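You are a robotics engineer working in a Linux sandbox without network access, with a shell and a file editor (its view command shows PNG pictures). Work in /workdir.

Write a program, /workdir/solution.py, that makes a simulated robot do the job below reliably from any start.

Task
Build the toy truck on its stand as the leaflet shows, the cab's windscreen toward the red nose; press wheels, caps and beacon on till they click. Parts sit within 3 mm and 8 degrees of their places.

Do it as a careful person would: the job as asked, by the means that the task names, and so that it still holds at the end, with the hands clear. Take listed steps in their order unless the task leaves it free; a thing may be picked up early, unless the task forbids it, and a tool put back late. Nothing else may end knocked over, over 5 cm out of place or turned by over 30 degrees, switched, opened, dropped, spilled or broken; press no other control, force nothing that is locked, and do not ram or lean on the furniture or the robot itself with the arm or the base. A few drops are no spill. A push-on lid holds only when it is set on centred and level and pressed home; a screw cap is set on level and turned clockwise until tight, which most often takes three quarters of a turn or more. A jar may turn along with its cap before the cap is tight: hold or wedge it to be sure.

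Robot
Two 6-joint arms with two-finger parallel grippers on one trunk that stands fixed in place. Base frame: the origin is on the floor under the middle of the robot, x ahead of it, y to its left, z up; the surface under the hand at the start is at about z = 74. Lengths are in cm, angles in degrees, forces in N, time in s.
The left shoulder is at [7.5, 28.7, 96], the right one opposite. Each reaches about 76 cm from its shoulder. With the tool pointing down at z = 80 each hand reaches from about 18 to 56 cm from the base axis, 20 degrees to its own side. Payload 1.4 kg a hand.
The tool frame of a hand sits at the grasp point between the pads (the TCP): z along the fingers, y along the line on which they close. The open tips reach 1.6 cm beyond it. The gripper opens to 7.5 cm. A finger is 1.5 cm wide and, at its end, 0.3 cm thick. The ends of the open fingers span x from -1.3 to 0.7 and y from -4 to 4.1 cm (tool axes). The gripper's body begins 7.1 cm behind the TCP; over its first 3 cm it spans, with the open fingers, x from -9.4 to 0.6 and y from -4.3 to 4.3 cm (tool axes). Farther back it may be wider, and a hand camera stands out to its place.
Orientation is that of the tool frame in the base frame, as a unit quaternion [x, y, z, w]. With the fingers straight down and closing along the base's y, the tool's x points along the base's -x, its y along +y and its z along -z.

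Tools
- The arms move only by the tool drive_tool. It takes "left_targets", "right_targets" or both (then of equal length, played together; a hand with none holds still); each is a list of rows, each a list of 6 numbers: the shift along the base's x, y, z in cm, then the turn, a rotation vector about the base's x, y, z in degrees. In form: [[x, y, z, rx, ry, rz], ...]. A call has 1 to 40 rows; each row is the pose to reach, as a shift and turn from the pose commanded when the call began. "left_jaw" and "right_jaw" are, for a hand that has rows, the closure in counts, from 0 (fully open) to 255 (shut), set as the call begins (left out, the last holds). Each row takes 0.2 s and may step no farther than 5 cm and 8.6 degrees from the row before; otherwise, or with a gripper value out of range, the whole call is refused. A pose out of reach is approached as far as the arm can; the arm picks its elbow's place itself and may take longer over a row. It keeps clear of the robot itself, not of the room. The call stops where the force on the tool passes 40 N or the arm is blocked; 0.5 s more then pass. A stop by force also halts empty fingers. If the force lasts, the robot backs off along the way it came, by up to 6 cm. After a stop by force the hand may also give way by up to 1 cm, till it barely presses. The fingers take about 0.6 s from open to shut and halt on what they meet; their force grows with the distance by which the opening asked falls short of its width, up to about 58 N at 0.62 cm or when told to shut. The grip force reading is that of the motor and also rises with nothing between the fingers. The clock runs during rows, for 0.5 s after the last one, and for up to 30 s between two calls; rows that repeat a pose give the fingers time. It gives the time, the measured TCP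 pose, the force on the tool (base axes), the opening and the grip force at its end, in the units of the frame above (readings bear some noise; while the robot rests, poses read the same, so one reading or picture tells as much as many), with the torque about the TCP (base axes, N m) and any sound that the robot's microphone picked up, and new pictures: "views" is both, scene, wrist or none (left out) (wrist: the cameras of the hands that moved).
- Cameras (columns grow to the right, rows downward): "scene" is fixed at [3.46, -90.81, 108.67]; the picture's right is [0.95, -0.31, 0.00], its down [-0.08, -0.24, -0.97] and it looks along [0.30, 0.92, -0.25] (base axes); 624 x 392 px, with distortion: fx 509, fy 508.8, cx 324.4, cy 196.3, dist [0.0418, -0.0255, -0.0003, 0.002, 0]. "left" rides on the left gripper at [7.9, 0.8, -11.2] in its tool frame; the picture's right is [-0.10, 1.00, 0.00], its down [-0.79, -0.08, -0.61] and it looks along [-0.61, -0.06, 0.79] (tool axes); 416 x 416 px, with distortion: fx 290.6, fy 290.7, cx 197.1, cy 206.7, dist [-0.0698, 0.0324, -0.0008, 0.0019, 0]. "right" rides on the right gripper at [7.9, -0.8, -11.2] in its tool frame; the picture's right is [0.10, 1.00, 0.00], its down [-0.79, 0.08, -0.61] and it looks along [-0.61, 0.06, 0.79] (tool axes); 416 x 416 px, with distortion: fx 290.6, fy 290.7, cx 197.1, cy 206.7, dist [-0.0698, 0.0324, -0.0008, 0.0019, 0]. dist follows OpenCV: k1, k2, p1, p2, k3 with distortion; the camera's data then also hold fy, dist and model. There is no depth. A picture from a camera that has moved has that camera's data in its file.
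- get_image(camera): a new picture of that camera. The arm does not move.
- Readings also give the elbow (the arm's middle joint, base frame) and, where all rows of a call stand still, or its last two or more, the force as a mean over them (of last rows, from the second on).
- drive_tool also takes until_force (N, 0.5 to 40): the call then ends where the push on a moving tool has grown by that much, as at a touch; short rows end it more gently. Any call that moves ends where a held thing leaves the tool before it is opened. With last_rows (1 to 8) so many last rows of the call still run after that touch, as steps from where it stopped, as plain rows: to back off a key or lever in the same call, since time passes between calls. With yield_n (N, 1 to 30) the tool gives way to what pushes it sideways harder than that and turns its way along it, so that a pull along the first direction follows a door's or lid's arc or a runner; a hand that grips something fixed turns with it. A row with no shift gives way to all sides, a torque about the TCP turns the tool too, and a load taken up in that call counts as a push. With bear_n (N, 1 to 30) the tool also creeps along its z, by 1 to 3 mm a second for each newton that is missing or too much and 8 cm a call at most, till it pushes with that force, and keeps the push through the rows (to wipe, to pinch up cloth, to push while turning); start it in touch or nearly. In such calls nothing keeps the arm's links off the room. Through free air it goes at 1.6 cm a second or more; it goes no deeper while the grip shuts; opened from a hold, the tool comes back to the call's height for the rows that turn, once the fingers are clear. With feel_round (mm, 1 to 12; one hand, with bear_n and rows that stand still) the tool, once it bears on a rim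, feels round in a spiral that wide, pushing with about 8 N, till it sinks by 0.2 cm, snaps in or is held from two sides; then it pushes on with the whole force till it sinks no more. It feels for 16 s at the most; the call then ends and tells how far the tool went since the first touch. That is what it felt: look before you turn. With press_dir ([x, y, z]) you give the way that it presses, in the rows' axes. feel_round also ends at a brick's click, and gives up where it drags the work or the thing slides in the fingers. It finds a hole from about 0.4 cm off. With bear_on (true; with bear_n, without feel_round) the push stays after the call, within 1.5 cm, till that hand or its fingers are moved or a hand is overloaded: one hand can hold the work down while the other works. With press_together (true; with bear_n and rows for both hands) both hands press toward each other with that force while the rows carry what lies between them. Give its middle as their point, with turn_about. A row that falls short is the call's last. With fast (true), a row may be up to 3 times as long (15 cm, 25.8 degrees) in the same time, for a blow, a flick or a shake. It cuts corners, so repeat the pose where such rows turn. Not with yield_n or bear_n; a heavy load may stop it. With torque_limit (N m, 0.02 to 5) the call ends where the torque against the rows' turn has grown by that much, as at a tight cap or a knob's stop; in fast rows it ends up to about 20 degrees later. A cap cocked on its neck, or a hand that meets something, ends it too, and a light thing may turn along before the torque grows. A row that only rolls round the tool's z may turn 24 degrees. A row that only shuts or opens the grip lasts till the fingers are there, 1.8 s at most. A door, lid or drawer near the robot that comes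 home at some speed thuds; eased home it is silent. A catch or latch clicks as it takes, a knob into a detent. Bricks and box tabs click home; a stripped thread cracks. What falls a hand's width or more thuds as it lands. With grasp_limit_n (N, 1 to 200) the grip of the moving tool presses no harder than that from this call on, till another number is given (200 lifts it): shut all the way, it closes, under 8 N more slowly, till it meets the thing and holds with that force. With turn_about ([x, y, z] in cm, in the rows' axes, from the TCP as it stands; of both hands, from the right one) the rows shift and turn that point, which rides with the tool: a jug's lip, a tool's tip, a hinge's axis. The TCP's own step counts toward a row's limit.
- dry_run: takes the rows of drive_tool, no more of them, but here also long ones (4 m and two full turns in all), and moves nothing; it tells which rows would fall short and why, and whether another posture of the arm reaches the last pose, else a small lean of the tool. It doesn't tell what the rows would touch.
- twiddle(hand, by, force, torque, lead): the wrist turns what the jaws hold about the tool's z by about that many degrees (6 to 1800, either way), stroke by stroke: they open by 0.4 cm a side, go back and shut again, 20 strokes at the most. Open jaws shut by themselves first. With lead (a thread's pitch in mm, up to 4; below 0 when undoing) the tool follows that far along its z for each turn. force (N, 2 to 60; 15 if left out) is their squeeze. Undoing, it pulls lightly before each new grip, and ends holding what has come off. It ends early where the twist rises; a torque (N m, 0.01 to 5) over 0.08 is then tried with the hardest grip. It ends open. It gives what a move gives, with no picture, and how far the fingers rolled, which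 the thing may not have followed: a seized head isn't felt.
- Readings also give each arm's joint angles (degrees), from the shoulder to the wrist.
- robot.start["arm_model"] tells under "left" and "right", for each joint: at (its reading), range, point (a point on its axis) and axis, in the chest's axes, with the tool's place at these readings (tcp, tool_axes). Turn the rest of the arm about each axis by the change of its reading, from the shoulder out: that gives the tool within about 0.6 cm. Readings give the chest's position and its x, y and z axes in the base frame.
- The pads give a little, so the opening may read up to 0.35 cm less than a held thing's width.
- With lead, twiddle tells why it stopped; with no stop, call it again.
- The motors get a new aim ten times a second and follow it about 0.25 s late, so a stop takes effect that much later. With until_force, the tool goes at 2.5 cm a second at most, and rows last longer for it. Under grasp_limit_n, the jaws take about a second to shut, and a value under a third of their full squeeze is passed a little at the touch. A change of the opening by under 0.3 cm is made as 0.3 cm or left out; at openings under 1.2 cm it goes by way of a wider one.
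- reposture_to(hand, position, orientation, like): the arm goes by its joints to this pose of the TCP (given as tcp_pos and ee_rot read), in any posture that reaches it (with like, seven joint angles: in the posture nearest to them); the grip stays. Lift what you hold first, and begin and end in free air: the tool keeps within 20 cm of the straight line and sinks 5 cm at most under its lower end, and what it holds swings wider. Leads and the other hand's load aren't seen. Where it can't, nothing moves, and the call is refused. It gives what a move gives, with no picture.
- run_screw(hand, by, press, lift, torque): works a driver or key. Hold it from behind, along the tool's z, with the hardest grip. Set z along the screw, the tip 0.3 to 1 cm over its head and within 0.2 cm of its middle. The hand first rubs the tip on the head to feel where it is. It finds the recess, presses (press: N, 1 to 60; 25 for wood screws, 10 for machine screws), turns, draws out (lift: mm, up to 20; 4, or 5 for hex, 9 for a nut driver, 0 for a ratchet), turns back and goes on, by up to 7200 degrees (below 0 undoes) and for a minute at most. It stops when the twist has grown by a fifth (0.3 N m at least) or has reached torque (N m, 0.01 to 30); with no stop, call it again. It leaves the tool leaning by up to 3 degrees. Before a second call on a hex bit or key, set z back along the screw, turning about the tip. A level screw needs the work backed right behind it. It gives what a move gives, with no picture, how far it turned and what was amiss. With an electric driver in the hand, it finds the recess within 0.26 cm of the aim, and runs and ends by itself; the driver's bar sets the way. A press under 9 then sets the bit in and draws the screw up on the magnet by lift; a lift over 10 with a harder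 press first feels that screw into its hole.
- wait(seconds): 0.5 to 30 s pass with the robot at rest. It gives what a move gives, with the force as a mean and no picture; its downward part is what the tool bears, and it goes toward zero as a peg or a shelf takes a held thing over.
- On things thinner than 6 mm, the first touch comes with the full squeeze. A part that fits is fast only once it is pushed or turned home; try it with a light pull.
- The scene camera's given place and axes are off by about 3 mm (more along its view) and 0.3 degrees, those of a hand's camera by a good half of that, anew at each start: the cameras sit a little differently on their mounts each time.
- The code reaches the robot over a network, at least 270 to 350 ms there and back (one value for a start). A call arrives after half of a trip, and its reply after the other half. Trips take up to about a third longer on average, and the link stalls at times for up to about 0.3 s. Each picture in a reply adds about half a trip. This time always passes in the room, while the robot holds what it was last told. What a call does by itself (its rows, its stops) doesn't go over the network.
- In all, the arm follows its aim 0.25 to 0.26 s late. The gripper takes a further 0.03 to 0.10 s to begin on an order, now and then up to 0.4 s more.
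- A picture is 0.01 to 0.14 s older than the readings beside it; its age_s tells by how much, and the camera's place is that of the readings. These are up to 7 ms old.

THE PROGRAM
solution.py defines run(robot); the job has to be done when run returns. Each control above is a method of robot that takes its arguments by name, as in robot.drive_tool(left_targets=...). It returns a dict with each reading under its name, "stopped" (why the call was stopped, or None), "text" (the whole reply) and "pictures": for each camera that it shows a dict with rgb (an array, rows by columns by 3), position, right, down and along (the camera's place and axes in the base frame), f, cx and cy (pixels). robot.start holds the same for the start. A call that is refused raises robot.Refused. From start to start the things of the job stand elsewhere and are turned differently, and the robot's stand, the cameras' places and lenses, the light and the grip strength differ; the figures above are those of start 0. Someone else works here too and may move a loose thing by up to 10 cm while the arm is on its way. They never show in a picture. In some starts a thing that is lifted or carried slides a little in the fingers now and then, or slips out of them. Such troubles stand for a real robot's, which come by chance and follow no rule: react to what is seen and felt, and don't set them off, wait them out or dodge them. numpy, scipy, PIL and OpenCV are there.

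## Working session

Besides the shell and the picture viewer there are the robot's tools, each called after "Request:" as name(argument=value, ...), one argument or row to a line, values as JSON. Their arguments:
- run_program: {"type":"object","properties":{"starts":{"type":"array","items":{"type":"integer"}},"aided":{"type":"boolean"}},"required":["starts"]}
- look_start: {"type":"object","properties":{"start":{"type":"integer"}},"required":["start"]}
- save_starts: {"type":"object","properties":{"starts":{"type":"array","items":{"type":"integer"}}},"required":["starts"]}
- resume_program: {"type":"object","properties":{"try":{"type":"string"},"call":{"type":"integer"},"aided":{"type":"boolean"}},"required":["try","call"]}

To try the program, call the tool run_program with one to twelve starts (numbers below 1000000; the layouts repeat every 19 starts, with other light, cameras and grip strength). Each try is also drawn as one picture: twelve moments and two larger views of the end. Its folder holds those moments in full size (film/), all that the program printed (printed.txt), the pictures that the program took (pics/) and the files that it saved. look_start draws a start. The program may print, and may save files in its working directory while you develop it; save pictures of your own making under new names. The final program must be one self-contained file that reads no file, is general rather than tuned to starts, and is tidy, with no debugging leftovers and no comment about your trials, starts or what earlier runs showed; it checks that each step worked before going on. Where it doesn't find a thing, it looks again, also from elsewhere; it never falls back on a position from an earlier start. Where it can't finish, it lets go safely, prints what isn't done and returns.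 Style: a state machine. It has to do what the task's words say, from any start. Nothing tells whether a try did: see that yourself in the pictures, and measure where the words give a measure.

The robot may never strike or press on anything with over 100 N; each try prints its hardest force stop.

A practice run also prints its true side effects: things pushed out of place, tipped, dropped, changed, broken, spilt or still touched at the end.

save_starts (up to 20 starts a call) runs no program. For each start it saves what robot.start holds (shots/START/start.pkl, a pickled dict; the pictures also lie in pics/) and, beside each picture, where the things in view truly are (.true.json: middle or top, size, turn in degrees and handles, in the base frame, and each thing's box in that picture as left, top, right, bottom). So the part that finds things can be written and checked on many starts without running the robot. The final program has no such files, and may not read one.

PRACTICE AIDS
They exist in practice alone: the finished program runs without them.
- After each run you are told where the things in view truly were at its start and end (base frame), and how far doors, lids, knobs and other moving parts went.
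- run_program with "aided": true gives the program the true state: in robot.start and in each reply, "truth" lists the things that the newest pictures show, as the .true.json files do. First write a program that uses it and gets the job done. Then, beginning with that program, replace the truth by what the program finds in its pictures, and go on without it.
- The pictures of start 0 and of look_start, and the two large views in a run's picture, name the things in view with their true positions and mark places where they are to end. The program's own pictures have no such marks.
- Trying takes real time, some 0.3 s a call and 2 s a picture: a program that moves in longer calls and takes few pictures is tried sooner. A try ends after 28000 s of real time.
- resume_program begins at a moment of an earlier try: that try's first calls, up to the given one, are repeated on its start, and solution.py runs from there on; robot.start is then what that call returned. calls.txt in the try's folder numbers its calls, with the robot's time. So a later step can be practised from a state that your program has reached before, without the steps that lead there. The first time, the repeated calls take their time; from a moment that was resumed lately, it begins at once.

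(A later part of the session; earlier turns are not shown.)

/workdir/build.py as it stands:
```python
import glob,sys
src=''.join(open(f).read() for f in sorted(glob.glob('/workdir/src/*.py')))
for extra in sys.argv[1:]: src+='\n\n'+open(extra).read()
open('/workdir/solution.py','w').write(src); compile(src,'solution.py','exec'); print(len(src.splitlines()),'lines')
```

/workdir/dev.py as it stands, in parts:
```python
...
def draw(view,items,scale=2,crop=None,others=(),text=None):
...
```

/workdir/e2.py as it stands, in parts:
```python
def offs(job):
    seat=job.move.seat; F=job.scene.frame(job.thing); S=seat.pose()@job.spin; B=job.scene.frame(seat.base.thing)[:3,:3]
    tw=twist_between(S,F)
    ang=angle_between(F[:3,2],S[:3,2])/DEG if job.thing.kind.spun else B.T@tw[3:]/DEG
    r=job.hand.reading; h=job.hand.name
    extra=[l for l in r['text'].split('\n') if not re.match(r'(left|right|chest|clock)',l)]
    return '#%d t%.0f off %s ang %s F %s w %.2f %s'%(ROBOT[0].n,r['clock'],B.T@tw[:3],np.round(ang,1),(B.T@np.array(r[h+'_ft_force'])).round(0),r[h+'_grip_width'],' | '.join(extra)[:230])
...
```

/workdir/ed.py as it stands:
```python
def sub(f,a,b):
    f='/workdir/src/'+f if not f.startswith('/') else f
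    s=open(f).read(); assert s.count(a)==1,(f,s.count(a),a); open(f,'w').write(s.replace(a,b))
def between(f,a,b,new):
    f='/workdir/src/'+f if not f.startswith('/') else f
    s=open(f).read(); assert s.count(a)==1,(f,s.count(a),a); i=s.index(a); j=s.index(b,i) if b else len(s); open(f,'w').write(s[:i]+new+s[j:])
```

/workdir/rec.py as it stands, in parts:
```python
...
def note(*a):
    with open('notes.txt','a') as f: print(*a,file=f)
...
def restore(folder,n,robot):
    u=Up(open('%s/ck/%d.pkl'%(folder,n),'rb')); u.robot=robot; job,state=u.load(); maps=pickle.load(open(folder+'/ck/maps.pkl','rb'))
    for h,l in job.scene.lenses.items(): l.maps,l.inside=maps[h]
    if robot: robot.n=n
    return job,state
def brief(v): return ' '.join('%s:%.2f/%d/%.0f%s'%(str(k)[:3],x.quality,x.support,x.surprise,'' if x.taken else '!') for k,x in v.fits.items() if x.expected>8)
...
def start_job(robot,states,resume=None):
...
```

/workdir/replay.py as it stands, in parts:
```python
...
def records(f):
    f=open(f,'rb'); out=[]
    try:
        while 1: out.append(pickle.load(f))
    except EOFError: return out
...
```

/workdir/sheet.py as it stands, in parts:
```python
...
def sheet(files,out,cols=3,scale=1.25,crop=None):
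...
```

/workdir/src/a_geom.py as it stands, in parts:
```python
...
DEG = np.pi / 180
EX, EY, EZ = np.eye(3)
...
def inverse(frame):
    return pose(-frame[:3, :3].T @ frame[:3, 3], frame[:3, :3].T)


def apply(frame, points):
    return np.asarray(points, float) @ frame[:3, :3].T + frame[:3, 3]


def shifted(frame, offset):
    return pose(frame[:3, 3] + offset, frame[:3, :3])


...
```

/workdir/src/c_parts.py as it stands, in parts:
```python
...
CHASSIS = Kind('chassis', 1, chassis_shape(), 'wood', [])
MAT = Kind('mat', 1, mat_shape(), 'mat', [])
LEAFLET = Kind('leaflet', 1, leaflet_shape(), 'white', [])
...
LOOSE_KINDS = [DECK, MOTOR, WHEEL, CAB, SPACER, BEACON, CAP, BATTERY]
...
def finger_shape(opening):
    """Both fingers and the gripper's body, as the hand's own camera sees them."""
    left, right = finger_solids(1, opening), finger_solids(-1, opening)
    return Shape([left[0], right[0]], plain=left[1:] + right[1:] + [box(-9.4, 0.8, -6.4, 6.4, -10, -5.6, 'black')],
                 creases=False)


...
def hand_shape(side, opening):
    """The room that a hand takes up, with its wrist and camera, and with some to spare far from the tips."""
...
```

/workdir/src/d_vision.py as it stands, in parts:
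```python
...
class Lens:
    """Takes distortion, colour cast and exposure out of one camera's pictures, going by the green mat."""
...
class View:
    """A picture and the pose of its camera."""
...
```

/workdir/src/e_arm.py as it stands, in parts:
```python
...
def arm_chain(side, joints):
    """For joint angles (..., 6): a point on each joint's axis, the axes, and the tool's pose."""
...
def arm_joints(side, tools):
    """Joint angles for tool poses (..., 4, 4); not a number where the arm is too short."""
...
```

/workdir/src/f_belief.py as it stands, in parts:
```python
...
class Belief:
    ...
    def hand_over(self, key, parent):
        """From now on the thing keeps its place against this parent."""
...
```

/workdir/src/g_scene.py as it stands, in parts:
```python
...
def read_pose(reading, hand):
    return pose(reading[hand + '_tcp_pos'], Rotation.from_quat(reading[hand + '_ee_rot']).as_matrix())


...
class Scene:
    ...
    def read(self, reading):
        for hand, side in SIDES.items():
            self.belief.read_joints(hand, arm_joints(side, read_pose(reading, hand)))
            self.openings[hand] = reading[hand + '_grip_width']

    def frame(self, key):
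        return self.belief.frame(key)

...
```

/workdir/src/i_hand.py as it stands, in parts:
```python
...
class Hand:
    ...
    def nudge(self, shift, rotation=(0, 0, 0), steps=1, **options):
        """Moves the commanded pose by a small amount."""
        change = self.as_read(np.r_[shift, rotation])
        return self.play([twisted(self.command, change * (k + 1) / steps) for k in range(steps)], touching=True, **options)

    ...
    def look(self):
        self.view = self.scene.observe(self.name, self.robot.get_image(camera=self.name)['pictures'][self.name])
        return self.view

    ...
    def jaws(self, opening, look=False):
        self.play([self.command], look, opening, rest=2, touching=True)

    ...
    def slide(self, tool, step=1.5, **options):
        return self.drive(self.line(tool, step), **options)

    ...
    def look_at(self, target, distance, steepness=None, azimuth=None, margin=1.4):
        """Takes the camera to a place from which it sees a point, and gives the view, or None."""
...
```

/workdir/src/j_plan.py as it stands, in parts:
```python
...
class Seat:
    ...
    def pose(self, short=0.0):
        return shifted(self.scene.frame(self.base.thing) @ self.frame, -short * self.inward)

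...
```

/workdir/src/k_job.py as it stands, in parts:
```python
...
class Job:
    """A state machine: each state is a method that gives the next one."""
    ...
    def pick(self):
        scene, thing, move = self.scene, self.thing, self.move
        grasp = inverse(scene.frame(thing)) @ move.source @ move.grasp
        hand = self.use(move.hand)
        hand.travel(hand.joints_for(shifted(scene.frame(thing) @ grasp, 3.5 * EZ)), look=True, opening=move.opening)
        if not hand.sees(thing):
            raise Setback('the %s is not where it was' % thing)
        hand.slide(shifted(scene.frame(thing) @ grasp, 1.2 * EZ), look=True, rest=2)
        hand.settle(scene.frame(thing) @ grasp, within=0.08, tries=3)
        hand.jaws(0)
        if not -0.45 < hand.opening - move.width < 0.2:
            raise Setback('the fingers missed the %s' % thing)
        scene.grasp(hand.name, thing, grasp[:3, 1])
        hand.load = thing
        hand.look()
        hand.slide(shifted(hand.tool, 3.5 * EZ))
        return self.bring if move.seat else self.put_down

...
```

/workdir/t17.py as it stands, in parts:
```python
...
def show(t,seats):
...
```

Request:
run_program(
  starts=[12,7,3,18],
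)

```text
start 12: the program ran to its end; ended at 354 s after 155 calls; force stops 0; side effects: none; picture: runs/009_start12/film.png
truly, at the start (base frame, cm): drive motor middle [60.3, 25.2, 75.6], turned 100.0 degrees; drive motor middle [31.7, 31.7, 75.6], turned -3.0 degrees; drive motor middle [50.0, 24.1, 76.7], turned -164.0 degrees; drive motor middle [55.8, 13.2, 76.7], turned 40.0 degrees; spacer middle [30.3, 8.2, 76.2], turned 134.0 degrees; spacer middle [54.8, -33.3, 76.2], turned 133.0 degrees; spacer middle [29.4, -42.4, 75.1], turned 133.0 degrees; spacer middle [41.5, -38.3, 75.1], turned 106.0 degrees; truck deck middle [34.0, -3.5, 76.6], turned -91.0 degrees; truck cab middle [50.3, -25.8, 77.3], turned 158.0 degrees; battery pack middle [54.7, -19.0, 75.9], turned 132.0 degrees; bottle cap wheel middle [32.9, 23.2, 75.9], turned -52.0 degrees; bottle cap wheel middle [29.2, 14.7, 75.9], turned -31.0 degrees; bottle cap wheel middle [49.9, 33.3, 74.8], turned 168.0 degrees; bottle cap wheel middle [40.7, 13.1, 75.9], turned -179.0 degrees; post cap middle [41.1, -19.1, 75.8], turned 28.0 degrees
truly, at the end (base frame, cm): drive motor middle [43.2, 0.3, 78.2], turned -88.0 degrees; drive motor middle [31.7, 31.7, 75.6], turned -3.0 degrees; drive motor middle [47.0, -0.3, 78.2], turned -91.0 degrees; drive motor middle [54.7, 13.0, 76.7], turned 41.0 degrees; spacer middle [29.2, 7.8, 76.2], turned 134.0 degrees; spacer middle [54.2, -33.3, 76.2], turned 134.0 degrees; spacer middle [29.4, -42.4, 75.1], turned 133.0 degrees; spacer middle [41.5, -38.4, 75.1], turned 108.0 degrees; truck deck middle [33.0, -3.9, 76.6], turned -90.0 degrees; truck cab middle [49.5, -25.9, 77.3], turned 159.0 degrees; battery pack middle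 [53.9, -19.1, 75.9], turned 133.0 degrees; bottle cap wheel middle [31.7, 22.9, 75.9], turned -52.0 degrees; bottle cap wheel middle [28.1, 14.3, 75.9], turned -30.0 degrees; bottle cap wheel middle [49.9, 33.3, 74.8], turned 168.0 degrees; bottle cap wheel middle [48.7, 1.9, 79.3], turned -87.0 degrees; post cap middle [40.3, -19.4, 75.8], turned 29.0 degrees
Traceback (most recent call last):
  File "solution.py", line 2125, in start_job
    job.run(getattr(job,state))
    ~~~~~~~^^^^^^^^^^^^^^^^^^^^
  File "solution.py", line 1919, in run
    state = state()
  File "solution.py", line 2114, in g
    r=f(self)
  File "solution.py", line 2004, in pick
    raise Setback('the %s is not where it was' % thing)
<run_path>.Setback: the wheel is not where it was

calls 155 real 314 in calls 277 cpu 35

start 7: the program ran to its end; ended at 343 s after 143 calls; force stops 1, the hardest at 42 N; side effects: none; picture: runs/009_start7/film.png
truly, at the start (base frame, cm): drive motor middle [44.8, 28.2, 76.7], turned -83.0 degrees; drive motor middle [37.5, 16.3, 76.7], turned -147.0 degrees; drive motor middle [26.3, 38.8, 75.6], turned 91.0 degrees; drive motor middle [45.2, 19.5, 76.7], turned -85.0 degrees; spacer middle [30.9, -15.2, 76.2], turned 141.0 degrees; spacer middle [32.1, -33.2, 75.1], turned -65.0 degrees; spacer middle [20.8, -33.9, 75.1], turned 102.0 degrees; truck deck middle [24.0, 1.5, 76.6], turned -91.0 degrees; truck cab middle [36.5, -16.5, 77.3], turned -174.0 degrees; battery pack middle [44.9, -16.2, 75.9], turned -89.0 degrees; bottle cap wheel middle [18.7, 35.2, 75.9], turned 147.0 degrees; bottle cap wheel middle [20.8, 18.3, 75.9], turned -107.0 degrees; bottle cap wheel middle [38.3, 38.8, 74.8], turned -149.0 degrees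; bottle cap wheel middle [38.6, 27.0, 75.9], turned -28.0 degrees; post cap middle [33.5, -21.5, 75.8], turned -132.0 degrees; post cap middle [40.6, -16.3, 75.8], turned 179.0 degrees
truly, at the end (base frame, cm): drive motor middle [44.8, 28.2, 76.7], turned -83.0 degrees; drive motor middle [40.7, 10.9, 79.7], turned 94.0 degrees; drive motor middle [25.4, 38.9, 75.6], turned 91.0 degrees; drive motor middle [33.9, -3.0, 76.9], turned 79.0 degrees; spacer middle [30.9, -15.2, 76.2], turned 141.0 degrees; spacer middle [32.1, -33.2, 75.1], turned -65.0 degrees; spacer middle [20.8, -33.9, 75.1], turned 102.0 degrees; truck deck middle [24.0, 1.5, 76.6], turned -91.0 degrees; truck cab middle [36.5, -16.5, 77.3], turned -174.0 degrees; battery pack middle [44.9, -16.2, 75.9], turned -89.0 degrees; bottle cap wheel middle [18.7, 35.2, 75.9], turned 147.0 degrees; bottle cap wheel middle [20.8, 18.3, 75.9], turned -107.0 degrees; bottle cap wheel middle [43.6, -3.8, 77.2], turned -86.0 degrees; bottle cap wheel middle [38.6, 27.0, 75.9], turned -28.0 degrees; post cap middle [33.5, -21.5, 75.8], turned -132.0 degrees; post cap middle [40.6, -16.3, 75.8], turned 179.0 degrees
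Traceback (most recent call last):
  File "solution.py", line 2125, in start_job
    job.run(getattr(job,state))
    ~~~~~~~^^^^^^^^^^^^^^^^^^^^
  File "solution.py", line 1919, in run
    state = state()
  File "solution.py", line 2114, in g
    r=f(self)
  File "solution.py", line 1983, in study
    view = self.glance(scene.frame(thing)[:3, 3], 20, 62, outward + azimuth)
  File "solution.py", line 1935, in glance
    view = self.hand.look_at(point, distance, steepness * DEG, azimuth * DEG)
  File "solution.py", line 1619, in look_at
    self.travel(joints, look=True, path=path)
    ~~~~~~~~~~~^^^^^^^^^^^^^^^^^^^^^^^^^^^^^^
  File "solution.py", line 1560, in travel
    raise Setback('the %s hand was held up on its way' % self.name)
<run_path>.Setback: the left hand was held up on its way

calls 143 real 309 in calls 271 cpu 36

start 3: the program ran to its end; ended at 101 s after 34 calls; force stops 0; side effects: truck spacer1 is still touched; picture: runs/009_start3/film.png
truly, at the start (base frame, cm): drive motor middle [46.8, 33.3, 76.7], turned 156.0 degrees; drive motor middle [45.2, 17.8, 76.7], turned -173.0 degrees; drive motor middle [41.0, 39.1, 75.6], turned 28.0 degrees; drive motor middle [29.1, 20.9, 76.7], turned -98.0 degrees; spacer middle [44.9, -23.4, 76.2], turned -4.0 degrees; spacer middle [43.7, -19.7, 76.2], turned -149.0 degrees; spacer middle [33.0, -34.2, 75.1], turned 130.0 degrees; spacer middle [25.7, -29.5, 76.2], turned -63.0 degrees; truck deck middle [24.0, 1.5, 76.6], turned -91.0 degrees; truck cab middle [33.0, -19.7, 77.3], turned 115.0 degrees; battery pack middle [47.9, -11.1, 75.9], turned -66.0 degrees; bottle cap wheel middle [24.2, 38.6, 74.8], turned 0.0 degrees; bottle cap wheel middle [22.4, 16.2, 75.9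], turned 75.0 degrees; bottle cap wheel middle [31.1, 34.4, 75.9], turned -70.0 degrees; bottle cap wheel middle [21.1, 31.4, 75.9], turned -26.0 degrees; post cap middle [36.0, -14.0, 75.8], turned 86.0 degrees
truly, at the end (base frame, cm): drive motor middle [46.8, 33.3, 76.7], turned 156.0 degrees; drive motor middle [45.2, 17.8, 76.7], turned -173.0 degrees; drive motor middle [41.0, 39.1, 75.6], turned 28.0 degrees; drive motor middle [29.1, 20.9, 76.7], turned -98.0 degrees; spacer middle [44.9, -23.3, 79.3], turned -5.0 degrees; spacer middle [43.7, -19.7, 76.2], turned -149.0 degrees; spacer middle [33.0, -34.2, 75.1], turned 130.0 degrees; spacer middle [25.7, -29.5, 76.2], turned -63.0 degrees; truck deck middle [24.0, 1.5, 76.6], turned -91.0 degrees; truck cab middle [33.0, -19.7, 77.3], turned 115.0 degrees; battery pack middle [47.9, -11.1, 75.9], turned -66.0 degrees; bottle cap wheel middle [22.4, 16.2, 75.9], turned 75.0 degrees; bottle cap wheel middle [31.1, 34.4, 75.9], turned -70.0 degrees; post cap middle [36.0, -14.0, 75.8], turned 86.0 degrees; post cap middle [43.8, -31.5, 75.8], turned -43.0 degrees; post cap middle [26.0, -23.7, 75.8], turned 28.0 degrees
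Traceback (most recent call last):
  File "solution.py", line 2125, in start_job
    job.run(getattr(job,state))
    ~~~~~~~^^^^^^^^^^^^^^^^^^^^
  File "solution.py", line 1919, in run
    state = state()
  File "solution.py", line 2114, in g
    r=f(self)
  File "solution.py", line 2045, in bring
    hand.travel(hand.joints_for(self.aim(shifted(seat.pose(seat.stroke + 0.4) @ self.spin, 2 * EZ))), look=True)
    ~~~~~~~~~~~^^^^^^^^^^^^^^^^^^^^^^^^^^^^^^^^^^^^^^^^^^^^^^^^^^^^^^^^^^^^^^^^^^^^^^^^^^^^^^^^^^^^^^^^^^^^^^^^^
  File "solution.py", line 1555, in travel
    raise Setback('the %s hand cannot reach that far' % self.name)
<run_path>.Setback: the right hand cannot reach that far

calls 34 real 74 in calls 55 cpu 17

start 18: the program ran to its end; ended at 110 s after 37 calls; force stops 0; side effects: truck spacer1 is still touched; picture: runs/009_start18/film.png
truly, at the start (base frame, cm): drive motor middle [33.7, 29.5, 75.6], turned 28.0 degrees; drive motor middle [43.9, 9.5, 76.7], turned -94.0 degrees; drive motor middle [56.6, 19.0, 75.6], turned -54.0 degrees; drive motor middle [50.2, 9.5, 76.7], turned -85.0 degrees; spacer middle [53.4, -18.4, 76.2], turned -18.0 degrees; spacer middle [41.4, -31.8, 76.2], turned 21.0 degrees; spacer middle [23.9, -44.8, 75.1], turned -9.0 degrees; truck deck middle [29.0, -8.5, 76.6], turned -91.0 degrees; truck cab middle [39.5, -24.1, 77.3], turned 65.0 degrees; battery pack middle [28.4, -27.0, 75.9], turned -68.0 degrees; bottle cap wheel middle [27.8, 21.9, 75.9], turned 98.0 degrees; bottle cap wheel middle [38.4, 7.1, 75.9], turned 173.0 degrees; bottle cap wheel middle [49.1, 29.6, 74.8], turned 177.0 degrees; bottle cap wheel middle [37.9, 16.8, 75.9], turned 127.0 degrees; post cap middle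 [48.4, -27.5, 75.8], turned 3.0 degrees; post cap middle [41.9, -43.6, 74.7], turned -160.0 degrees
truly, at the end (base frame, cm): drive motor middle [33.7, 29.5, 75.6], turned 28.0 degrees; drive motor middle [43.9, 9.5, 76.7], turned -94.0 degrees; drive motor middle [56.6, 19.0, 75.6], turned -54.0 degrees; drive motor middle [50.2, 9.5, 76.7], turned -85.0 degrees; spacer middle [53.8, -18.4, 79.6], turned -19.0 degrees; spacer middle [41.4, -31.8, 76.2], turned 21.0 degrees; spacer middle [23.9, -44.8, 75.1], turned -9.0 degrees; truck deck middle [29.0, -8.5, 76.6], turned -91.0 degrees; truck cab middle [39.5, -24.1, 77.3], turned 65.0 degrees; battery pack middle [28.4, -27.0, 75.9], turned -68.0 degrees; bottle cap wheel middle [27.8, 21.9, 75.9], turned 98.0 degrees; bottle cap wheel middle [38.4, 7.1, 75.9], turned 173.0 degrees; bottle cap wheel middle [49.1, 29.6, 74.8], turned 177.0 degrees; bottle cap wheel middle [37.9, 16.8, 75.9], turned 127.0 degrees; post cap middle [48.4, -27.5, 75.8], turned 3.0 degrees; post cap middle [41.9, -43.6, 74.7], turned -160.0 degrees
Traceback (most recent call last):
  File "solution.py", line 2125, in start_job
    job.run(getattr(job,state))
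    ~~~~~~~^^^^^^^^^^^^^^^^^^^^
  File "solution.py", line 1919, in run
    state = state()
  File "solution.py", line 2114, in g
    r=f(self)
  File "solution.py", line 2045, in bring
    hand.travel(hand.joints_for(self.aim(shifted(seat.pose(seat.stroke + 0.4) @ self.spin, 2 * EZ))), look=True)
    ~~~~~~~~~~~^^^^^^^^^^^^^^^^^^^^^^^^^^^^^^^^^^^^^^^^^^^^^^^^^^^^^^^^^^^^^^^^^^^^^^^^^^^^^^^^^^^^^^^^^^^^^^^^^
  File "solution.py", line 1555, in travel
    raise Setback('the %s hand cannot reach that far' % self.name)
<run_path>.Setback: the right hand cannot reach that far

calls 37 real 78 in calls 59 cpu 17
```

```bash
cd /workdir; for s in 12 7; do echo == $s; grep -E '  I |move|stop=' runs/009_start$s/notes.txt | cut -c1-250; done; for s in 3 18; do echo == $s; tail -24 runs/009_start$s/notes.txt | grep -E '^  #|move|@' | cut -c1-200; done
```

```text
== 12
  move left w 6.3 cost 3.3 z [ 0.12 -0.48 -0.87] [-0.   -0.71 -0.71] from [51.56 24.51 75.96] to [50.44 22.12 76.49] rest
  move left w 1.86 cost 0.6 z [ 0.32  0.06 -0.94] [-0.   -0.34 -0.94] from [50.46 22.08 76.19] to [52.03  0.9  78.2 ] seat
  I motor mouth #68 t159 off [-0.02 -0.1   0.71] ang [-0.3  0.1 -0. ] F [ 1.  2. -0.] w 1.79 
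  I plain #69 t162 off [ 0.09 -0.1   0.1 ] ang [-0.2 -0.  -0.1] F [0. 1. 0.] w 1.79 
  I eased #70 t163 off [ 0.03 -0.04  0.15] ang [ 0.   0.1 -0.1] F [-1.  0.  0.] w 1.79 
  I free #72 t166 off [-0.07 -0.    0.02] ang [1.  1.1 0.3] F [ 0. -0. -2.] w 2.38 
  move left w 4.2 cost 3.8 z [ 0.07 -0.75 -0.66] [-0.22 -0.6  -0.77] from [42.05 13.43 75.92] to [42.94 14.68 77.29] rest
  move left w 4.2 cost 0.6 z [ 0.12  0.32 -0.94] [ 0.35  0.   -0.94] from [43.05 14.57 77.23] to [54.1   2.95 78.18] seat
  I wheel mouth #100 t222 off [-0.02  0.05  1.18] ang 0.3 F [-3. -1.  3.] w 4.10 
  I plain #101 t225 off [-0.09  0.01  0.24] ang 1.1 F [-2. -0.  6.] w 4.10 
  #102 drive_tool stop=stopped in row 3 (left hand): it sank and bears again, or is held from two sides; the commanded pose is now the measured one
  I feel #102 t242 off [-0.82  1.84 -3.04] ang 16.3 F [-0.  0.  1.] w 4.10 the left tool went since the first touch: [-3.06, -0.81, 1.29] | stopped in row 3 (left hand): it sank and bears again, or is held from two sides; the commanded pose is now th
  I eased #103 t244 off [-0.85  2.11 -2.89] ang 16.6 F [-0.  0.  2.] w 4.10 
  I free #105 t248 off [-0.81  2.18 -2.82] ang 16.8 F [-0. -1.  0.] w 4.69 
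  move left w 6.3 cost 3.4 z [ 0.27  0.06 -0.96] [-0.   -0.26 -0.97] from [61.89 25.54 74.85] to [54.95 26.67 76.12] rest
  move left w 6.3 cost 1.6 z [ 0.01 -0.61 -0.79] [ 0.77 -0.   -0.64] from [54.93 26.64 75.9 ] to [46.72  0.9  78.2 ] seat
  I motor mouth #146 t326 off [0.04 0.01 1.01] ang [ 0.5 -0.3  0.3] F [ 1.  1. -1.] w 6.18 
  I plain #147 t328 off [-0.   -0.03 -0.03] ang [ 0.6 -0.4  0.4] F [-0. -2.  3.] w 6.18 
  I eased #148 t330 off [0.01 0.08 0.05] ang [ 0.6 -0.4 -0. ] F [ 3.  2. -2.] w 6.18 
  I free #150 t333 off [ 0.03  0.1  -0.03] ang [-0.2  0.3  0.5] F [ 1.  0. -1.] w 6.78 
  move left w 4.2 cost 2.4 z [-0.52  0.02 -0.85] [ 0.86  0.01 -0.5 ] from [33.15 23.3  75.81] to [44.76  2.92 78.19] seat
== 7
  move right w 6.3 cost 3.5 z [-0.31  0.48 -0.82] [ 0.22  0.6  -0.77] from [37.76 16.72 75.96] to [ 42.57 -26.62  76.49] rest
  move right w 1.86 cost 0.3 z [ 0.01 -0.   -1.  ] [-0. -0. -1.] from [ 42.28 -26.73  76.19] to [41.02 -2.2  78.2 ] seat
  I motor mouth #56 t148 off [0.04 0.02 0.63] ang [ 0.3 -0.2  0.1] F [-3.  2.  0.] w 1.80 head pan, tilt: [1.5, 67.4]
  I plain #57 t150 off [0.09 0.13 0.18] ang [0.3 0.2 0. ] F [ 3. -3.  1.] w 1.80 head pan, tilt: [1.5, 67.4]
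  I eased #58 t151 off [-0.01  0.07  0.23] ang [0.5 0.1 0.1] F [ 1. -2. -1.] w 1.80 head pan, tilt: [1.5, 67.4]
  I free #60 t155 off [ 0.08 -0.01 -0.01] ang [ 0.2 -1.2  0.1] F [-0.  0. -1.] w 2.39 head pan, tilt: [1.5, 67.4]
  move left w 4.2 cost 3.9 z [ 0.44 -0.55 -0.71] [-0.24 -0.66 -0.71] from [38.38 39.44 74.8 ] to [27.22 28.73 77.29] rest
  move left w 4.2 cost 0.5 z [ 0.12  0.23 -0.97] [ 0.18  0.   -0.98] from [26.92 28.07 77.18] to [43.14 -4.33 78.24] seat
  I wheel mouth #94 t224 off [-0.03  0.01  1.3 ] ang 0.3 F [-2. -0. -2.] w 4.06 head pan, tilt: [1.5, 67.4]
  I plain #95 t226 off [-0.29  0.3   0.87] ang 2.2 F [3. 1. 5.] w 4.06 head pan, tilt: [1.5, 67.4]
  I feel #96 t245 off [-0.06 -0.1   0.25] ang 11.9 F [ 1. -4. 14.] w 4.06 the left tool went since the first touch: [-0.19, -0.02, 0.19] | head pan, tilt: [1.5, 67.4]
  I eased #97 t247 off [-0.08 -0.23  0.43] ang 11.2 F [-1. -4.  6.] w 4.06 head pan, tilt: [1.5, 67.4]
  I free #99 t251 off [-0.09 -0.25  0.45] ang 11.3 F [ 3. -1.  8.] w 4.74 head pan, tilt: [1.5, 67.4]
  move left w 6.3 cost 3.2 z [ 0.65  0.07 -0.76] [-0.37  0.44 -0.82] from [45.48 20.   76.02] to [25.75 22.76 76.5 ] rest
  #111 drive_tool stop=stopped in row 2 (left hand): the force on the tool passed its limit at 42 N (the readings are from after the stop); the commanded pose is now the measured one
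  move left w 1.86 cost 0.3 z [-0.01  0.   -1.  ] [-0. -0. -1.] from [26.5  24.36 76.21] to [35.73 -2.24 78.2 ] seat
  I motor mouth #138 t330 off [0.01 0.15 0.94] ang [-0.   0.3 -0. ] F [-2. -2.  1.] w 1.80 head pan, tilt: [1.5, 67.4] | stops so far: 1, the hardest at 42 N
  I plain #139 t333 off [0.   0.05 0.1 ] ang [-0.3  0.4 -0. ] F [1. 0. 1.] w 1.80 head pan, tilt: [1.5, 67.4] | stops so far: 1, the hardest at 42 N
  I eased #140 t334 off [ 0.35  0.31 -0.01] ang [-0.1 -0.1 -0. ] F [-3. -4.  0.] w 1.80 head pan, tilt: [1.5, 67.4] | stops so far: 1, the hardest at 42 N
  I free #142 t338 off [ 0.14 -0.07 -0.09] ang [-1.3  0.2 -0.2] F [ 1. -0. -1.] w 2.39 head pan, tilt: [1.5, 67.4] | stops so far: 1, the hardest at 42 N
== 3
study @25 spacer left
  #27 r mat:0.87/24/1 lea:0.87/11/1 spa:0.82/58/1 spa:0.94/63/0 cap:0.56/20/0
plan @27 spacer right
  move right w 1.3 cost 0.0 z [ 0.01  0.   -1.  ] [-0. -0. -1.] from [ 44.26 -23.02  76.22] to [39.01 -6.52 78.55] seat
pick @27 spacer right
  #28 r mat:0.85/24/0 spa:0.81/56/2 lea:0.96/11/0 spa:0.77/57/1 cap:0.72/28/0
  #29 r mat:0.80/19/3 spa:0.67/43/1 spa:0.80/59/0 cap:0.65/24/0
  #33 r mat:0.52/12/1 spa:0.83/14/0 spa:0.81/60/6 cap:0.54/25/2
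bring @34 spacer right
    hand.travel(hand.joints_for(self.aim(shifted(seat.pose(seat.stroke + 0.4) @ self.spin, 2 * EZ))), look=True)
== 18
  #27 r mat:0.98/29/0 cha:0.48/9/0 lea:0.78/21/1 spa:0.94/68/1 cap:0.57/26/0
  #28 r mat:0.93/16/1 cha:0.67/160/2 lea:0.93/24/1 mot:0.34/4/0! spa:0.81/61/2
plan @28 spacer right
  move right w 1.3 cost 0.0 z [-0. -0. -1.] [ 0. -0. -1.] from [ 54.72 -18.69  76.26] to [ 42.42 -17.11  78.55] seat
pick @28 spacer right
  #29 r mat:0.94/15/2 cha:0.56/59/1 spa:0.87/59/1 lea:0.93/12/2 cab:0.70/66/4
  #30 r mat:0.91/12/1 cha:0.65/50/1 spa:0.85/47/0 lea:0.94/11/1 cab:0.77/38/1
  #36 r mat:0.90/10/1 cha:0.62/41/2 spa:0.87/11/5 lea:0.95/11/1 cab:0.91/19/1
bring @37 spacer right
    hand.travel(hand.joints_for(self.aim(shifted(seat.pose(seat.stroke + 0.4) @ self.spin, 2 * EZ))), look=True)
```

View /workdir/runs/009_start12/film.png

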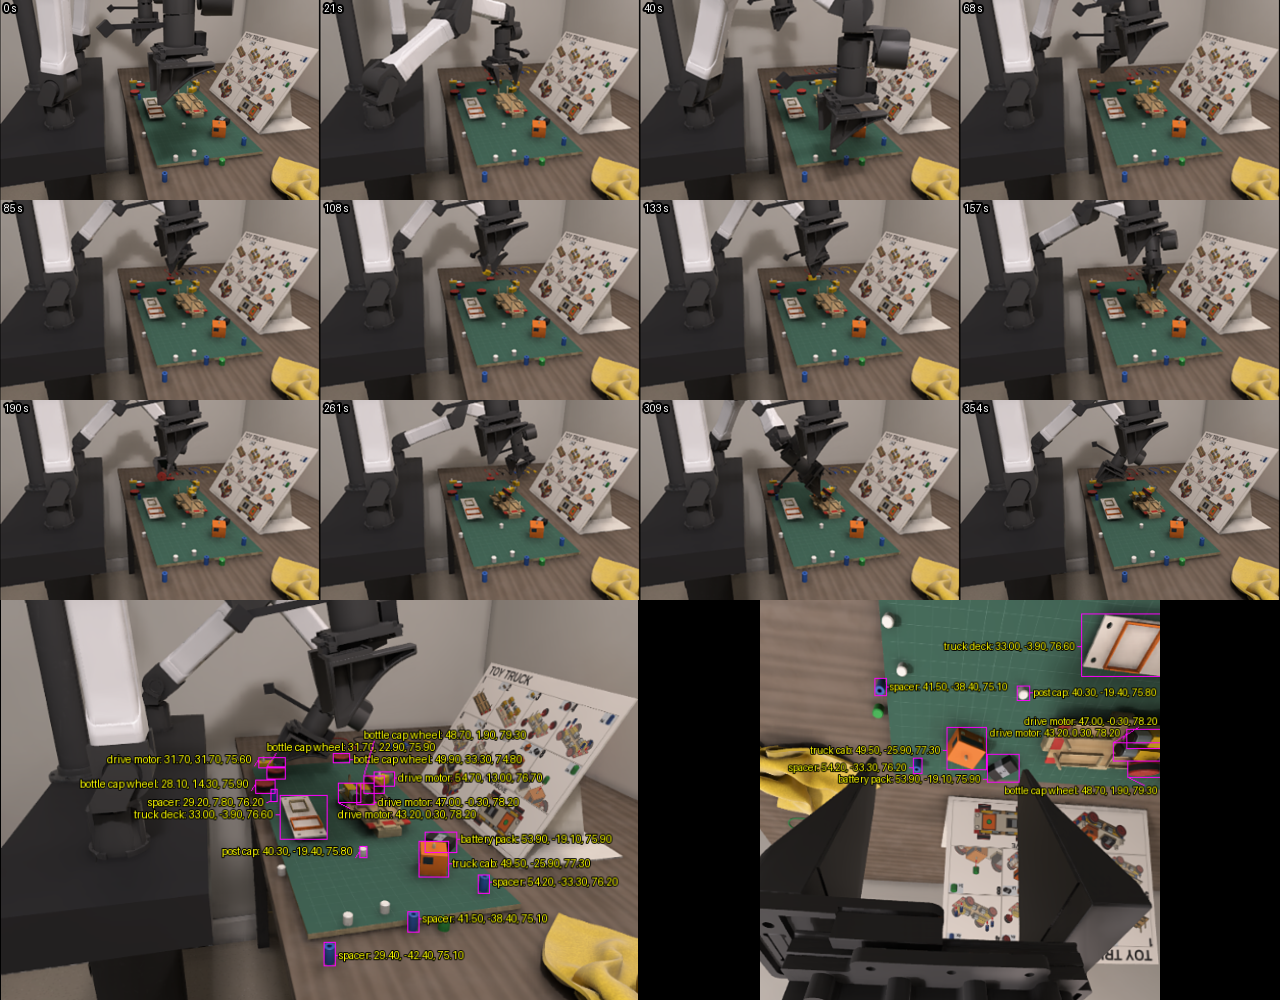

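```bash
cd /workdir; export OMP_NUM_THREADS=1 OPENBLAS_NUM_THREADS=1; cat > show.py <<'EOF'
# usage: show.py run cols scale crop n1 n2 ... [run2 n..]   (n = call number; suffix l/r picks the hand; prefix + draws the estimate)
from replay import *
a=sys.argv; cols=int(a[2]); scale=float(a[3]); crop=None if a[4]=='-' else [int(x) for x in a[4].split(',')]
KINDS={k.name:k for k in [CHASSIS,MAT,LEAFLET]+LOOSE_KINDS}
ims=[]
for x in [a[1]]+a[5:]:
    if 'start' in x:
        d='runs/'+x; log=records(d+'/log.pkl'); seen=records(d+'/seen.pkl') if os.path.exists(d+'/seen.pkl') else []
        first=int(open(d+'/first.txt').read()) if os.path.exists(d+'/first.txt') else 0; continue
    over=x[0]=='+'; x=x.lstrip('+'); h={'l':'left','r':'right'}.get(x[-1]); n=int(x.rstrip('lr'))
    pics=log[n-first][2]['pictures']; h=h or list(pics)[0]; p=dict(pics[h]); p['rgb']=cv2.imdecode(p['rgb'],1)
    s=[s for s in seen if s[0]==n and s[1]==h]; L=Lens(p)
    if s: L.casts=list(s[-1][3])
    v=View(L,p,s[-1][2] if s else np.eye(4))
    items=[(KINDS[k].shape,f) for k,f,_ in s[-1][6] if k not in('mat','leaflet')] if over and s else []
    ims.append(draw(v,items,scale,crop,others=[(finger_shape(round(s[-1][5],1)),s[-1][4])] if items else (),text='%s #%d %s'%(d[-7:],n,h)))
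sheet(ims,'v/a.png',cols,1)
EOF
python3 show.py 009_start12 4 1.3 70,130,320,380 100 101 102 105 009_start7 94 95 96 99; python3 - <<'EOF'
from replay import *
for d,ns in (('009_start12',(101,102)),('009_start7',(95,96))):
    log=records('runs/'+d+'/log.pkl')
    for n in ns: print(n,[l for l in log[n][2]['text'].split('\n') if not l.startswith(('left_','right_','chest','head'))], [k for k in log[n][2] if not k.startswith(('left','right'))])
EOF
```

```text
101 ['clock: 224.7', "left joints allow a turn about the tool's z of: [150.0, -90.0]"] ['stopped', 'text', 'clock', 'chest position', 'chest axes', 'pictures']
102 ['clock: 241.8', "left joints allow a turn about the tool's z of: [150.0, -80.0]", 'the left tool went since the first touch: [-3.06, -0.81, 1.29]', 'stopped in row 3 (left hand): it sank and bears again, or is held from two sides; the commanded pose is now the measured one'] ['stopped', 'text', 'clock', 'the left tool went since the first touch', 'chest position', 'chest axes', 'stopped in row 3 (left hand)', 'pictures']
95 ['clock: 226.3', "left joints allow a turn about the tool's z of: [160.0, -70.0]"] ['stopped', 'text', 'clock', 'chest position', 'chest axes', 'head pan, tilt', 'pictures']
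96 ['clock: 245.1', "left joints allow a turn about the tool's z of: [170.0, -70.0]", 'the left tool went since the first touch: [-0.19, -0.02, 0.19]'] ['stopped', 'text', 'clock', 'the left tool went since the first touch', 'chest position', 'chest axes', 'head pan, tilt', 'pictures']
```

View /workdir/v/a.png

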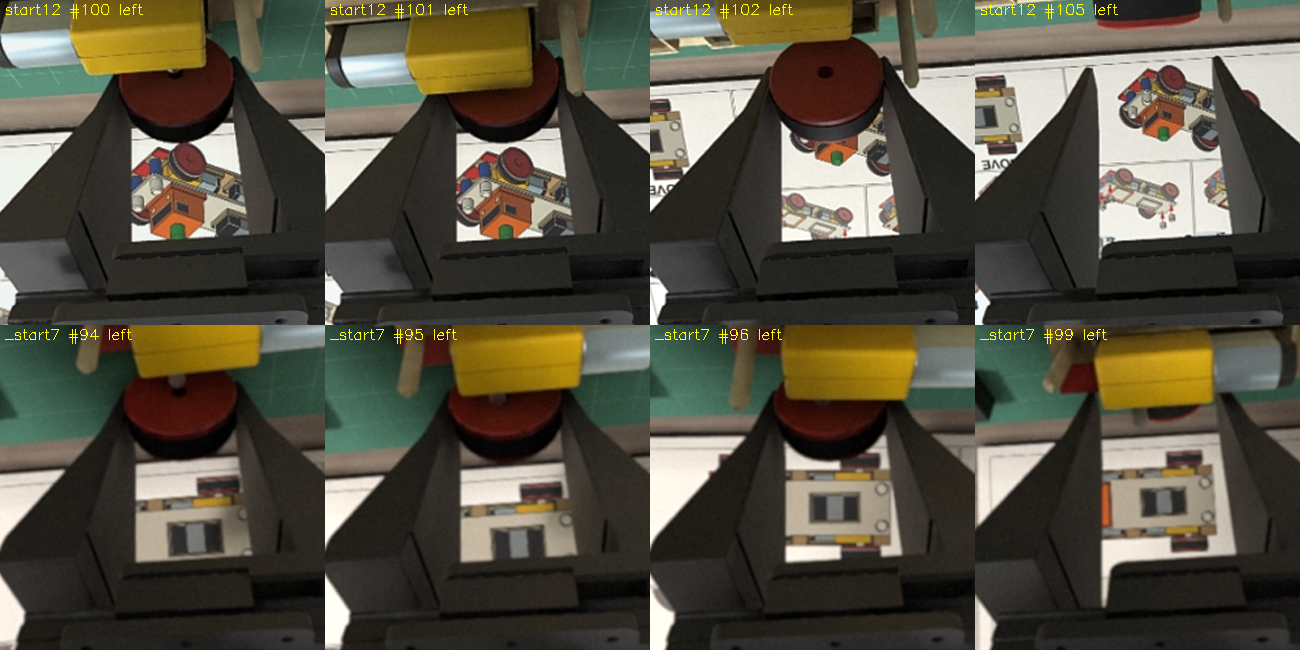

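```bash
cd /workdir; export OMP_NUM_THREADS=1 OPENBLAS_NUM_THREADS=1; grep -nE '@|stop=' runs/009_start7/notes.txt | sed -n '14,30p' | cut -c1-150; grep -E '^  #(10[0-9]|11[0-5]|14[0-3]) ' runs/009_start7/notes.txt | cut -c1-170; python3 - <<'EOF'
from replay import *
log=records('runs/009_start7/log.pkl')
for n in (108,109,110,111,112,139,140,141,142,143):
    k,kw,r=log[n]; print(n,k,len(kw.get('left_targets',[])),kw.get('left_targets',[0])[-1],kw.get('left_jaw'),r.get('left_tcp_pos'),r.get('left_ft_force'),r.get('left_grip_width'),r['stopped'], [l for l in r['text'].split('\n') if not l.startswith(('left','right','chest','head','clock','stop'))])
ims=[cv2.imread(f) for f in sorted(glob.glob('runs/009_start7/film/*'))[-3:]]
print(sorted(glob.glob('runs/009_start7/film/*'))[-3:])
sheet(ims,'v/a.png',3,0.8)
EOF
```

```text
61:pick @62 wheel left
65:put_down @71 wheel left
68:study @78 wheel left
70:plan @79 wheel left
72:pick @79 wheel left
76:bring @88 wheel left
80:insert @94 wheel left
90:choose @99 wheel left
91:study @99 motor left
93:plan @100 motor left
95:pick @100 motor left
99:put_down @107 motor left
101:  #111 drive_tool stop=stopped in row 2 (left hand): the force on the tool passed its limit at 42 N (the readings are from after the stop); the co
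103:study @113 motor left
107:plan @116 motor left
109:pick @116 motor left
113:bring @123 motor left
  #100 l mat:0.97/25/0 cha:0.15/18/7! lea:0.97/20/0 mot:0.62/53/1 whe:0.69/40/4
  #101 l mat:0.48/9/0 mot:0.48/50/7 lea:0.52/15/2 whe:0.74/15/2
  #102 l mat:0.12/1/0! mot:0.51/47/3 lea:0.06/1/0! whe:0.73/19/1
  #106 l mat:0.09/1/0! mot:0.39/31/2! lea:0.00/0/0! whe:0.68/13/0
  #108 l mat:0.82/24/3 mot:0.51/51/2
  #111 drive_tool stop=stopped in row 2 (left hand): the force on the tool passed its limit at 42 N (the readings are from after the stop); the commanded pose is now the 
  #113 l mat:0.80/25/3 mot:0.18/15/15! whe:0.55/4/0! whe:0.12/3/0!
  #114 l mat:0.75/22/1 cha:0.34/39/4! mot:0.54/63/77! dec:0.72/50/0 whe:0.55/28/0
  #115 l mat:0.74/30/3 mot:0.43/45/4 lea:0.00/0/0! dec:0.66/24/0 whe:0.60/31/0 whe:0.63/27/1
  #140 l mat:0.33/6/3! cha:0.30/43/3! mot:0.00/0/0! mot:0.38/30/1! whe:0.61/20/0
  #142 l mat:0.84/25/29 cha:0.24/44/1! mot:0.01/0/1! mot:0.37/38/20! whe:0.69/20/0
  #143 l mat:0.00/0/0! whe:0.00/0/0! whe:0.24/5/0!
108 drive_tool 20 [-18.495, 2.396, 0.08, 27.001, 72.658, -47.259] None [25.87, 22.57, 80.45] [0.2, 0.1, 8.7] 6.2 None []
109 drive_tool 3 [-0.188, -0.072, -1.785, -2.091, -0.781, 0.356] None [25.69, 23.13, 80.01] [0.6, -5.7, 26.9] 6.2 None []
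110 drive_tool 2 [0.202, -0.686, -1.187, -3.217, -0.73, 0.954] None [25.54, 23.2, 79.71] [3.1, -5.6, 34.0] 6.2 None []
111 drive_tool 2 [0.309, -0.736, -0.978, -2.95, -0.755, 0.699] None [25.49, 23.75, 80.79] [1.0, -0.2, 11.1] 6.2 stopped in row 2 (left hand): the force on the tool passed its limit at 42 N (the readings are from after the stop); the commanded pose is now the measured one []
112 drive_tool 3 [0.0, 0.0, 0.0, 0.0, 0.0, 0.0] 23 [25.36, 23.88, 80.89] [-0.3, -0.3, 11.4] 6.82 None []
139 drive_tool 5 [0.004, 0.001, -1.084, -0.011, -0.029, 0.0] None [34.82, -2.3, 79.72] [0.1, -0.9, 0.8] 1.8 None []
140 drive_tool 2 [0.085, -0.193, 0.102, -0.405, 0.249, 0.075] None [34.96, -2.55, 79.64] [-3.7, 3.2, 0.4] 1.8 None []
141 drive_tool 3 [0.0, 0.0, 0.0, 0.0, 0.0, 0.0] 172 [34.92, -2.52, 79.61] [1.0, -1.4, -0.2] 2.39 None []
142 drive_tool 4 [0.288, -0.235, 3.431, -0.593, -0.081, 0.022] None [35.11, -2.69, 82.91] [0.0, -0.8, -1.0] 2.39 None []
143 drive_tool 16 [-15.551, 36.541, -0.136, 5.534, 1.326, 89.073] None [19.96, 33.55, 83.21] [1.8, 1.4, -0.4] 2.39 None []
['runs/009_start7/film/09_245s.png', 'runs/009_start7/film/10_293s.png', 'runs/009_start7/film/11_343s.png']
```

View /workdir/v/a.png

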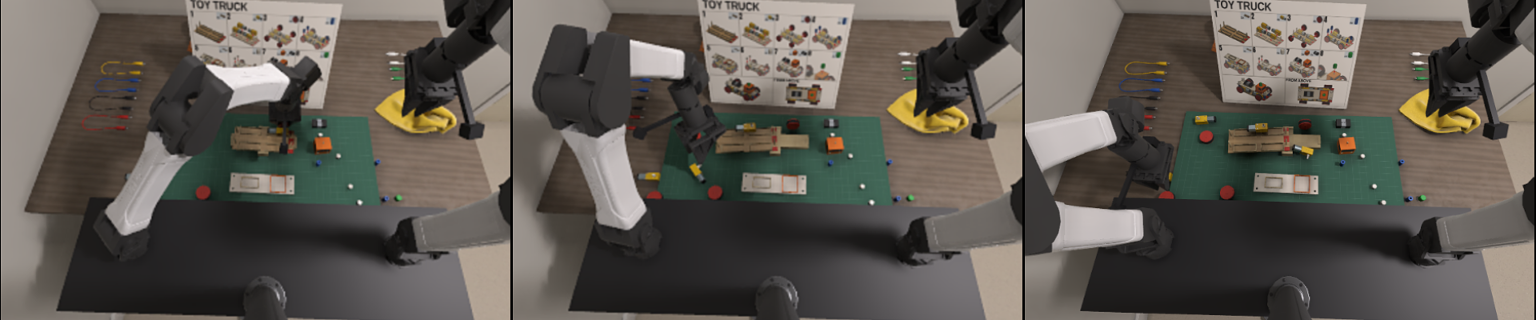

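```bash
cd /workdir; export OMP_NUM_THREADS=1 OPENBLAS_NUM_THREADS=1; python3 - <<'EOF'
from replay import *
np.set_printoptions(precision=1,suppress=True,linewidth=200)
log=records('runs/009_start7/log.pkl'); seen=records('runs/009_start7/seen.pkl')
print([l for l in log[143][2]['text'].split('\n') if 'reach' in l])
for n in (108,109,110,143):
    T=read_pose(log[n][2],'left'); q=arm_joints(1,T); pts=arm_chain(1,q)[0]
    H=apply(T,hand_shape(1,6.2).corners)
    print(n,'q',q/DEG,'cam',apply(T,[7.9,.8,-11.2]),'minx',H[H[:,0].argmin()],'minz',H[H[:,2].argmin()],'elbow',pts[2],'wrist',pts[3],pts[4])
for s in seen:
    if s[0] in (108,113): print(s[0],s[4][:3,3],[(k,f[:3,3]) for k,f,_ in s[6] if k in('motor','wheel')])
EOF
python3 show.py 009_start7 3 1 - 108 113 143
```

```text
["left hand out of reach, approached as far as the arm can: row 14 (row 14: the arm would meet the robot's body; short by 0.6 cm and 1.0 degrees)"]
108 q [ 31.3  46.2 102.8  69.3  99.7 -15.8] cam [27.6 22.7 94.1] minx [22.3 21.4 79.7] minz [37.1 18.2 77.8] elbow [ 24.   19.1 114.3] wrist [39.2  9.8 96.3] [35.2 12.2 90.5]
109 q [ 31.1  46.6 104.1  68.  101.  -15.2] cam [27.3 23.  93.6] minx [22.1 22.  79.2] minz [36.9 18.8 77.4] elbow [ 24.1  19.  114.1] wrist [38.9 10.1 95.7] [34.9 12.5 89.9]
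110 q [ 30.9  46.7 104.7  67.1 100.6 -15.3] cam [27.1 23.1 93.3] minx [22.  22.1 78.9] minz [36.8 18.9 77.1] elbow [ 24.2  19.1 114.1] wrist [38.8 10.4 95.5] [34.8 12.7 89.7]
143 q [-12.8  -5.4 146.2  41.5  87.5 -14.4] cam [12.4 35.2 94.6] minx [ 9.8 34.2 96. ] minz [20.6 36.8 81.4] elbow [  5.5  29.9 122.3] wrist [ 25.2  34.3 107.1] [24.9 34.3 99.7]
108 [26.1 22.6 79.8] [('motor', array([41. , -2.3, 78.1])), ('motor', array([25.6, 23.3, 78.6])), ('wheel', array([38.8, 27.6, 75.9])), ('wheel', array([43.6, -4.2, 78.4])), ('wheel', array([18.7, 35.6, 75.9]))]
113 [25.7 23.4 82.3] [('motor', array([41. , -2.3, 78.1])), ('motor', array([25.2, 24.5, 79. ])), ('wheel', array([38.8, 27.6, 75.9])), ('wheel', array([43.6, -4.2, 78.4])), ('wheel', array([18.7, 35.6, 75.9]))]
```

View /workdir/v/a.png

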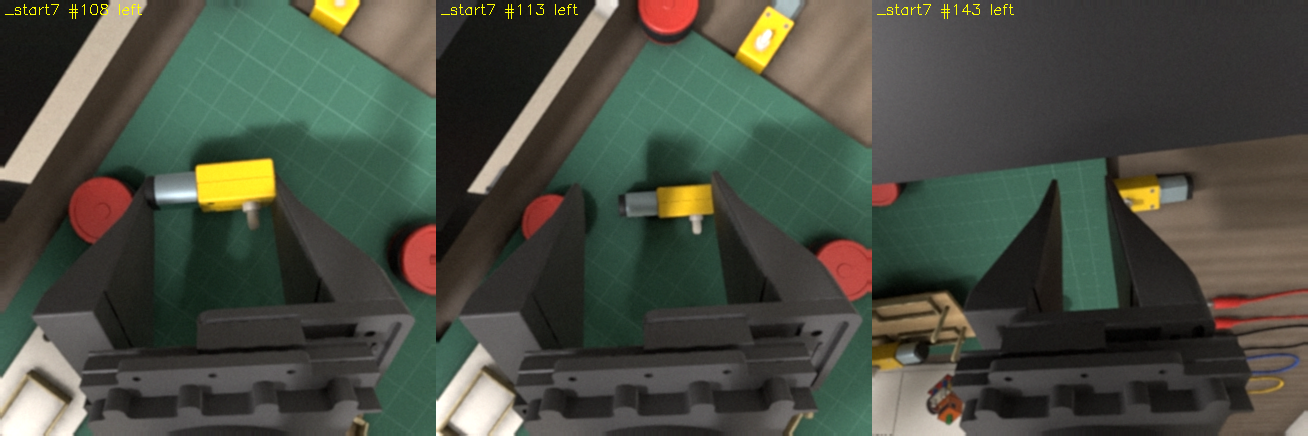

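```bash
cd /workdir; cat > /tmp/p.py <<'EOF'
from ed import *
sub('k_job.py','''        grasp = inverse(scene.frame(thing)) @ move.source @ move.grasp
''','''        scene.belief.values[thing] = scene.belief.values[thing] @ inverse(scene.frame(thing)) @ move.source
        grasp = move.grasp
''')
sub('/workdir/rec.py',"    if robot: robot.n=n\n","    if robot: robot.n=n; open('first.txt','w').write(str(n))\n")
EOF
PYTHONPATH=. python3 /tmp/p.py
cat > e4.py <<'EOF'
def wheeltest(self):
    hand,seat=self.hand,self.move.seat; d=seat.inward
    eye=self.hands['right']; P=seat.pose()[:3,3]+0.6*d
    C=self.scene.frame(self.scene.chassis); a=-C[:3,0]
    v=eye.look_at(P,15,30*DEG,np.arctan2(a[1],a[0])); note('eye',v is not None)
    note('  I mouth',offs(self))
    for k in range(8):
        hand.nudge(d*0.2); eye.look(); note('  I step',offs(self))
    hand.jaws(5); eye.look()
    self.scene.belief.hand_over(self.thing,None); hand.load=None
    hand.slide(shifted(hand.tool,3.5*EZ),look=True); eye.look()
Job.wheeltest=wheeltest
def run(robot): start_job(robot,[],resume=('009_start12',100,'wheeltest'))
EOF
python3 build.py rec.py e2.py e4.py; sed -n '99,102p' runs/009_start12/calls.txt; ls runs/009_start12/ck | tr '\n' ' '
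```

```text
2176 lines
99 222.1 s drive_tool
100 222.4 s get_image
101 224.7 s drive_tool
102 241.8 s drive_tool
100.pkl 105.pkl 106.pkl 115.pkl 121.pkl 129.pkl 146.pkl 150.pkl 154.pkl 2.pkl 25.pkl 26.pkl 33.pkl 41.pkl 48.pkl 68.pkl 72.pkl 73.pkl 80.pkl 86.pkl 93.pkl maps.pkl 
```

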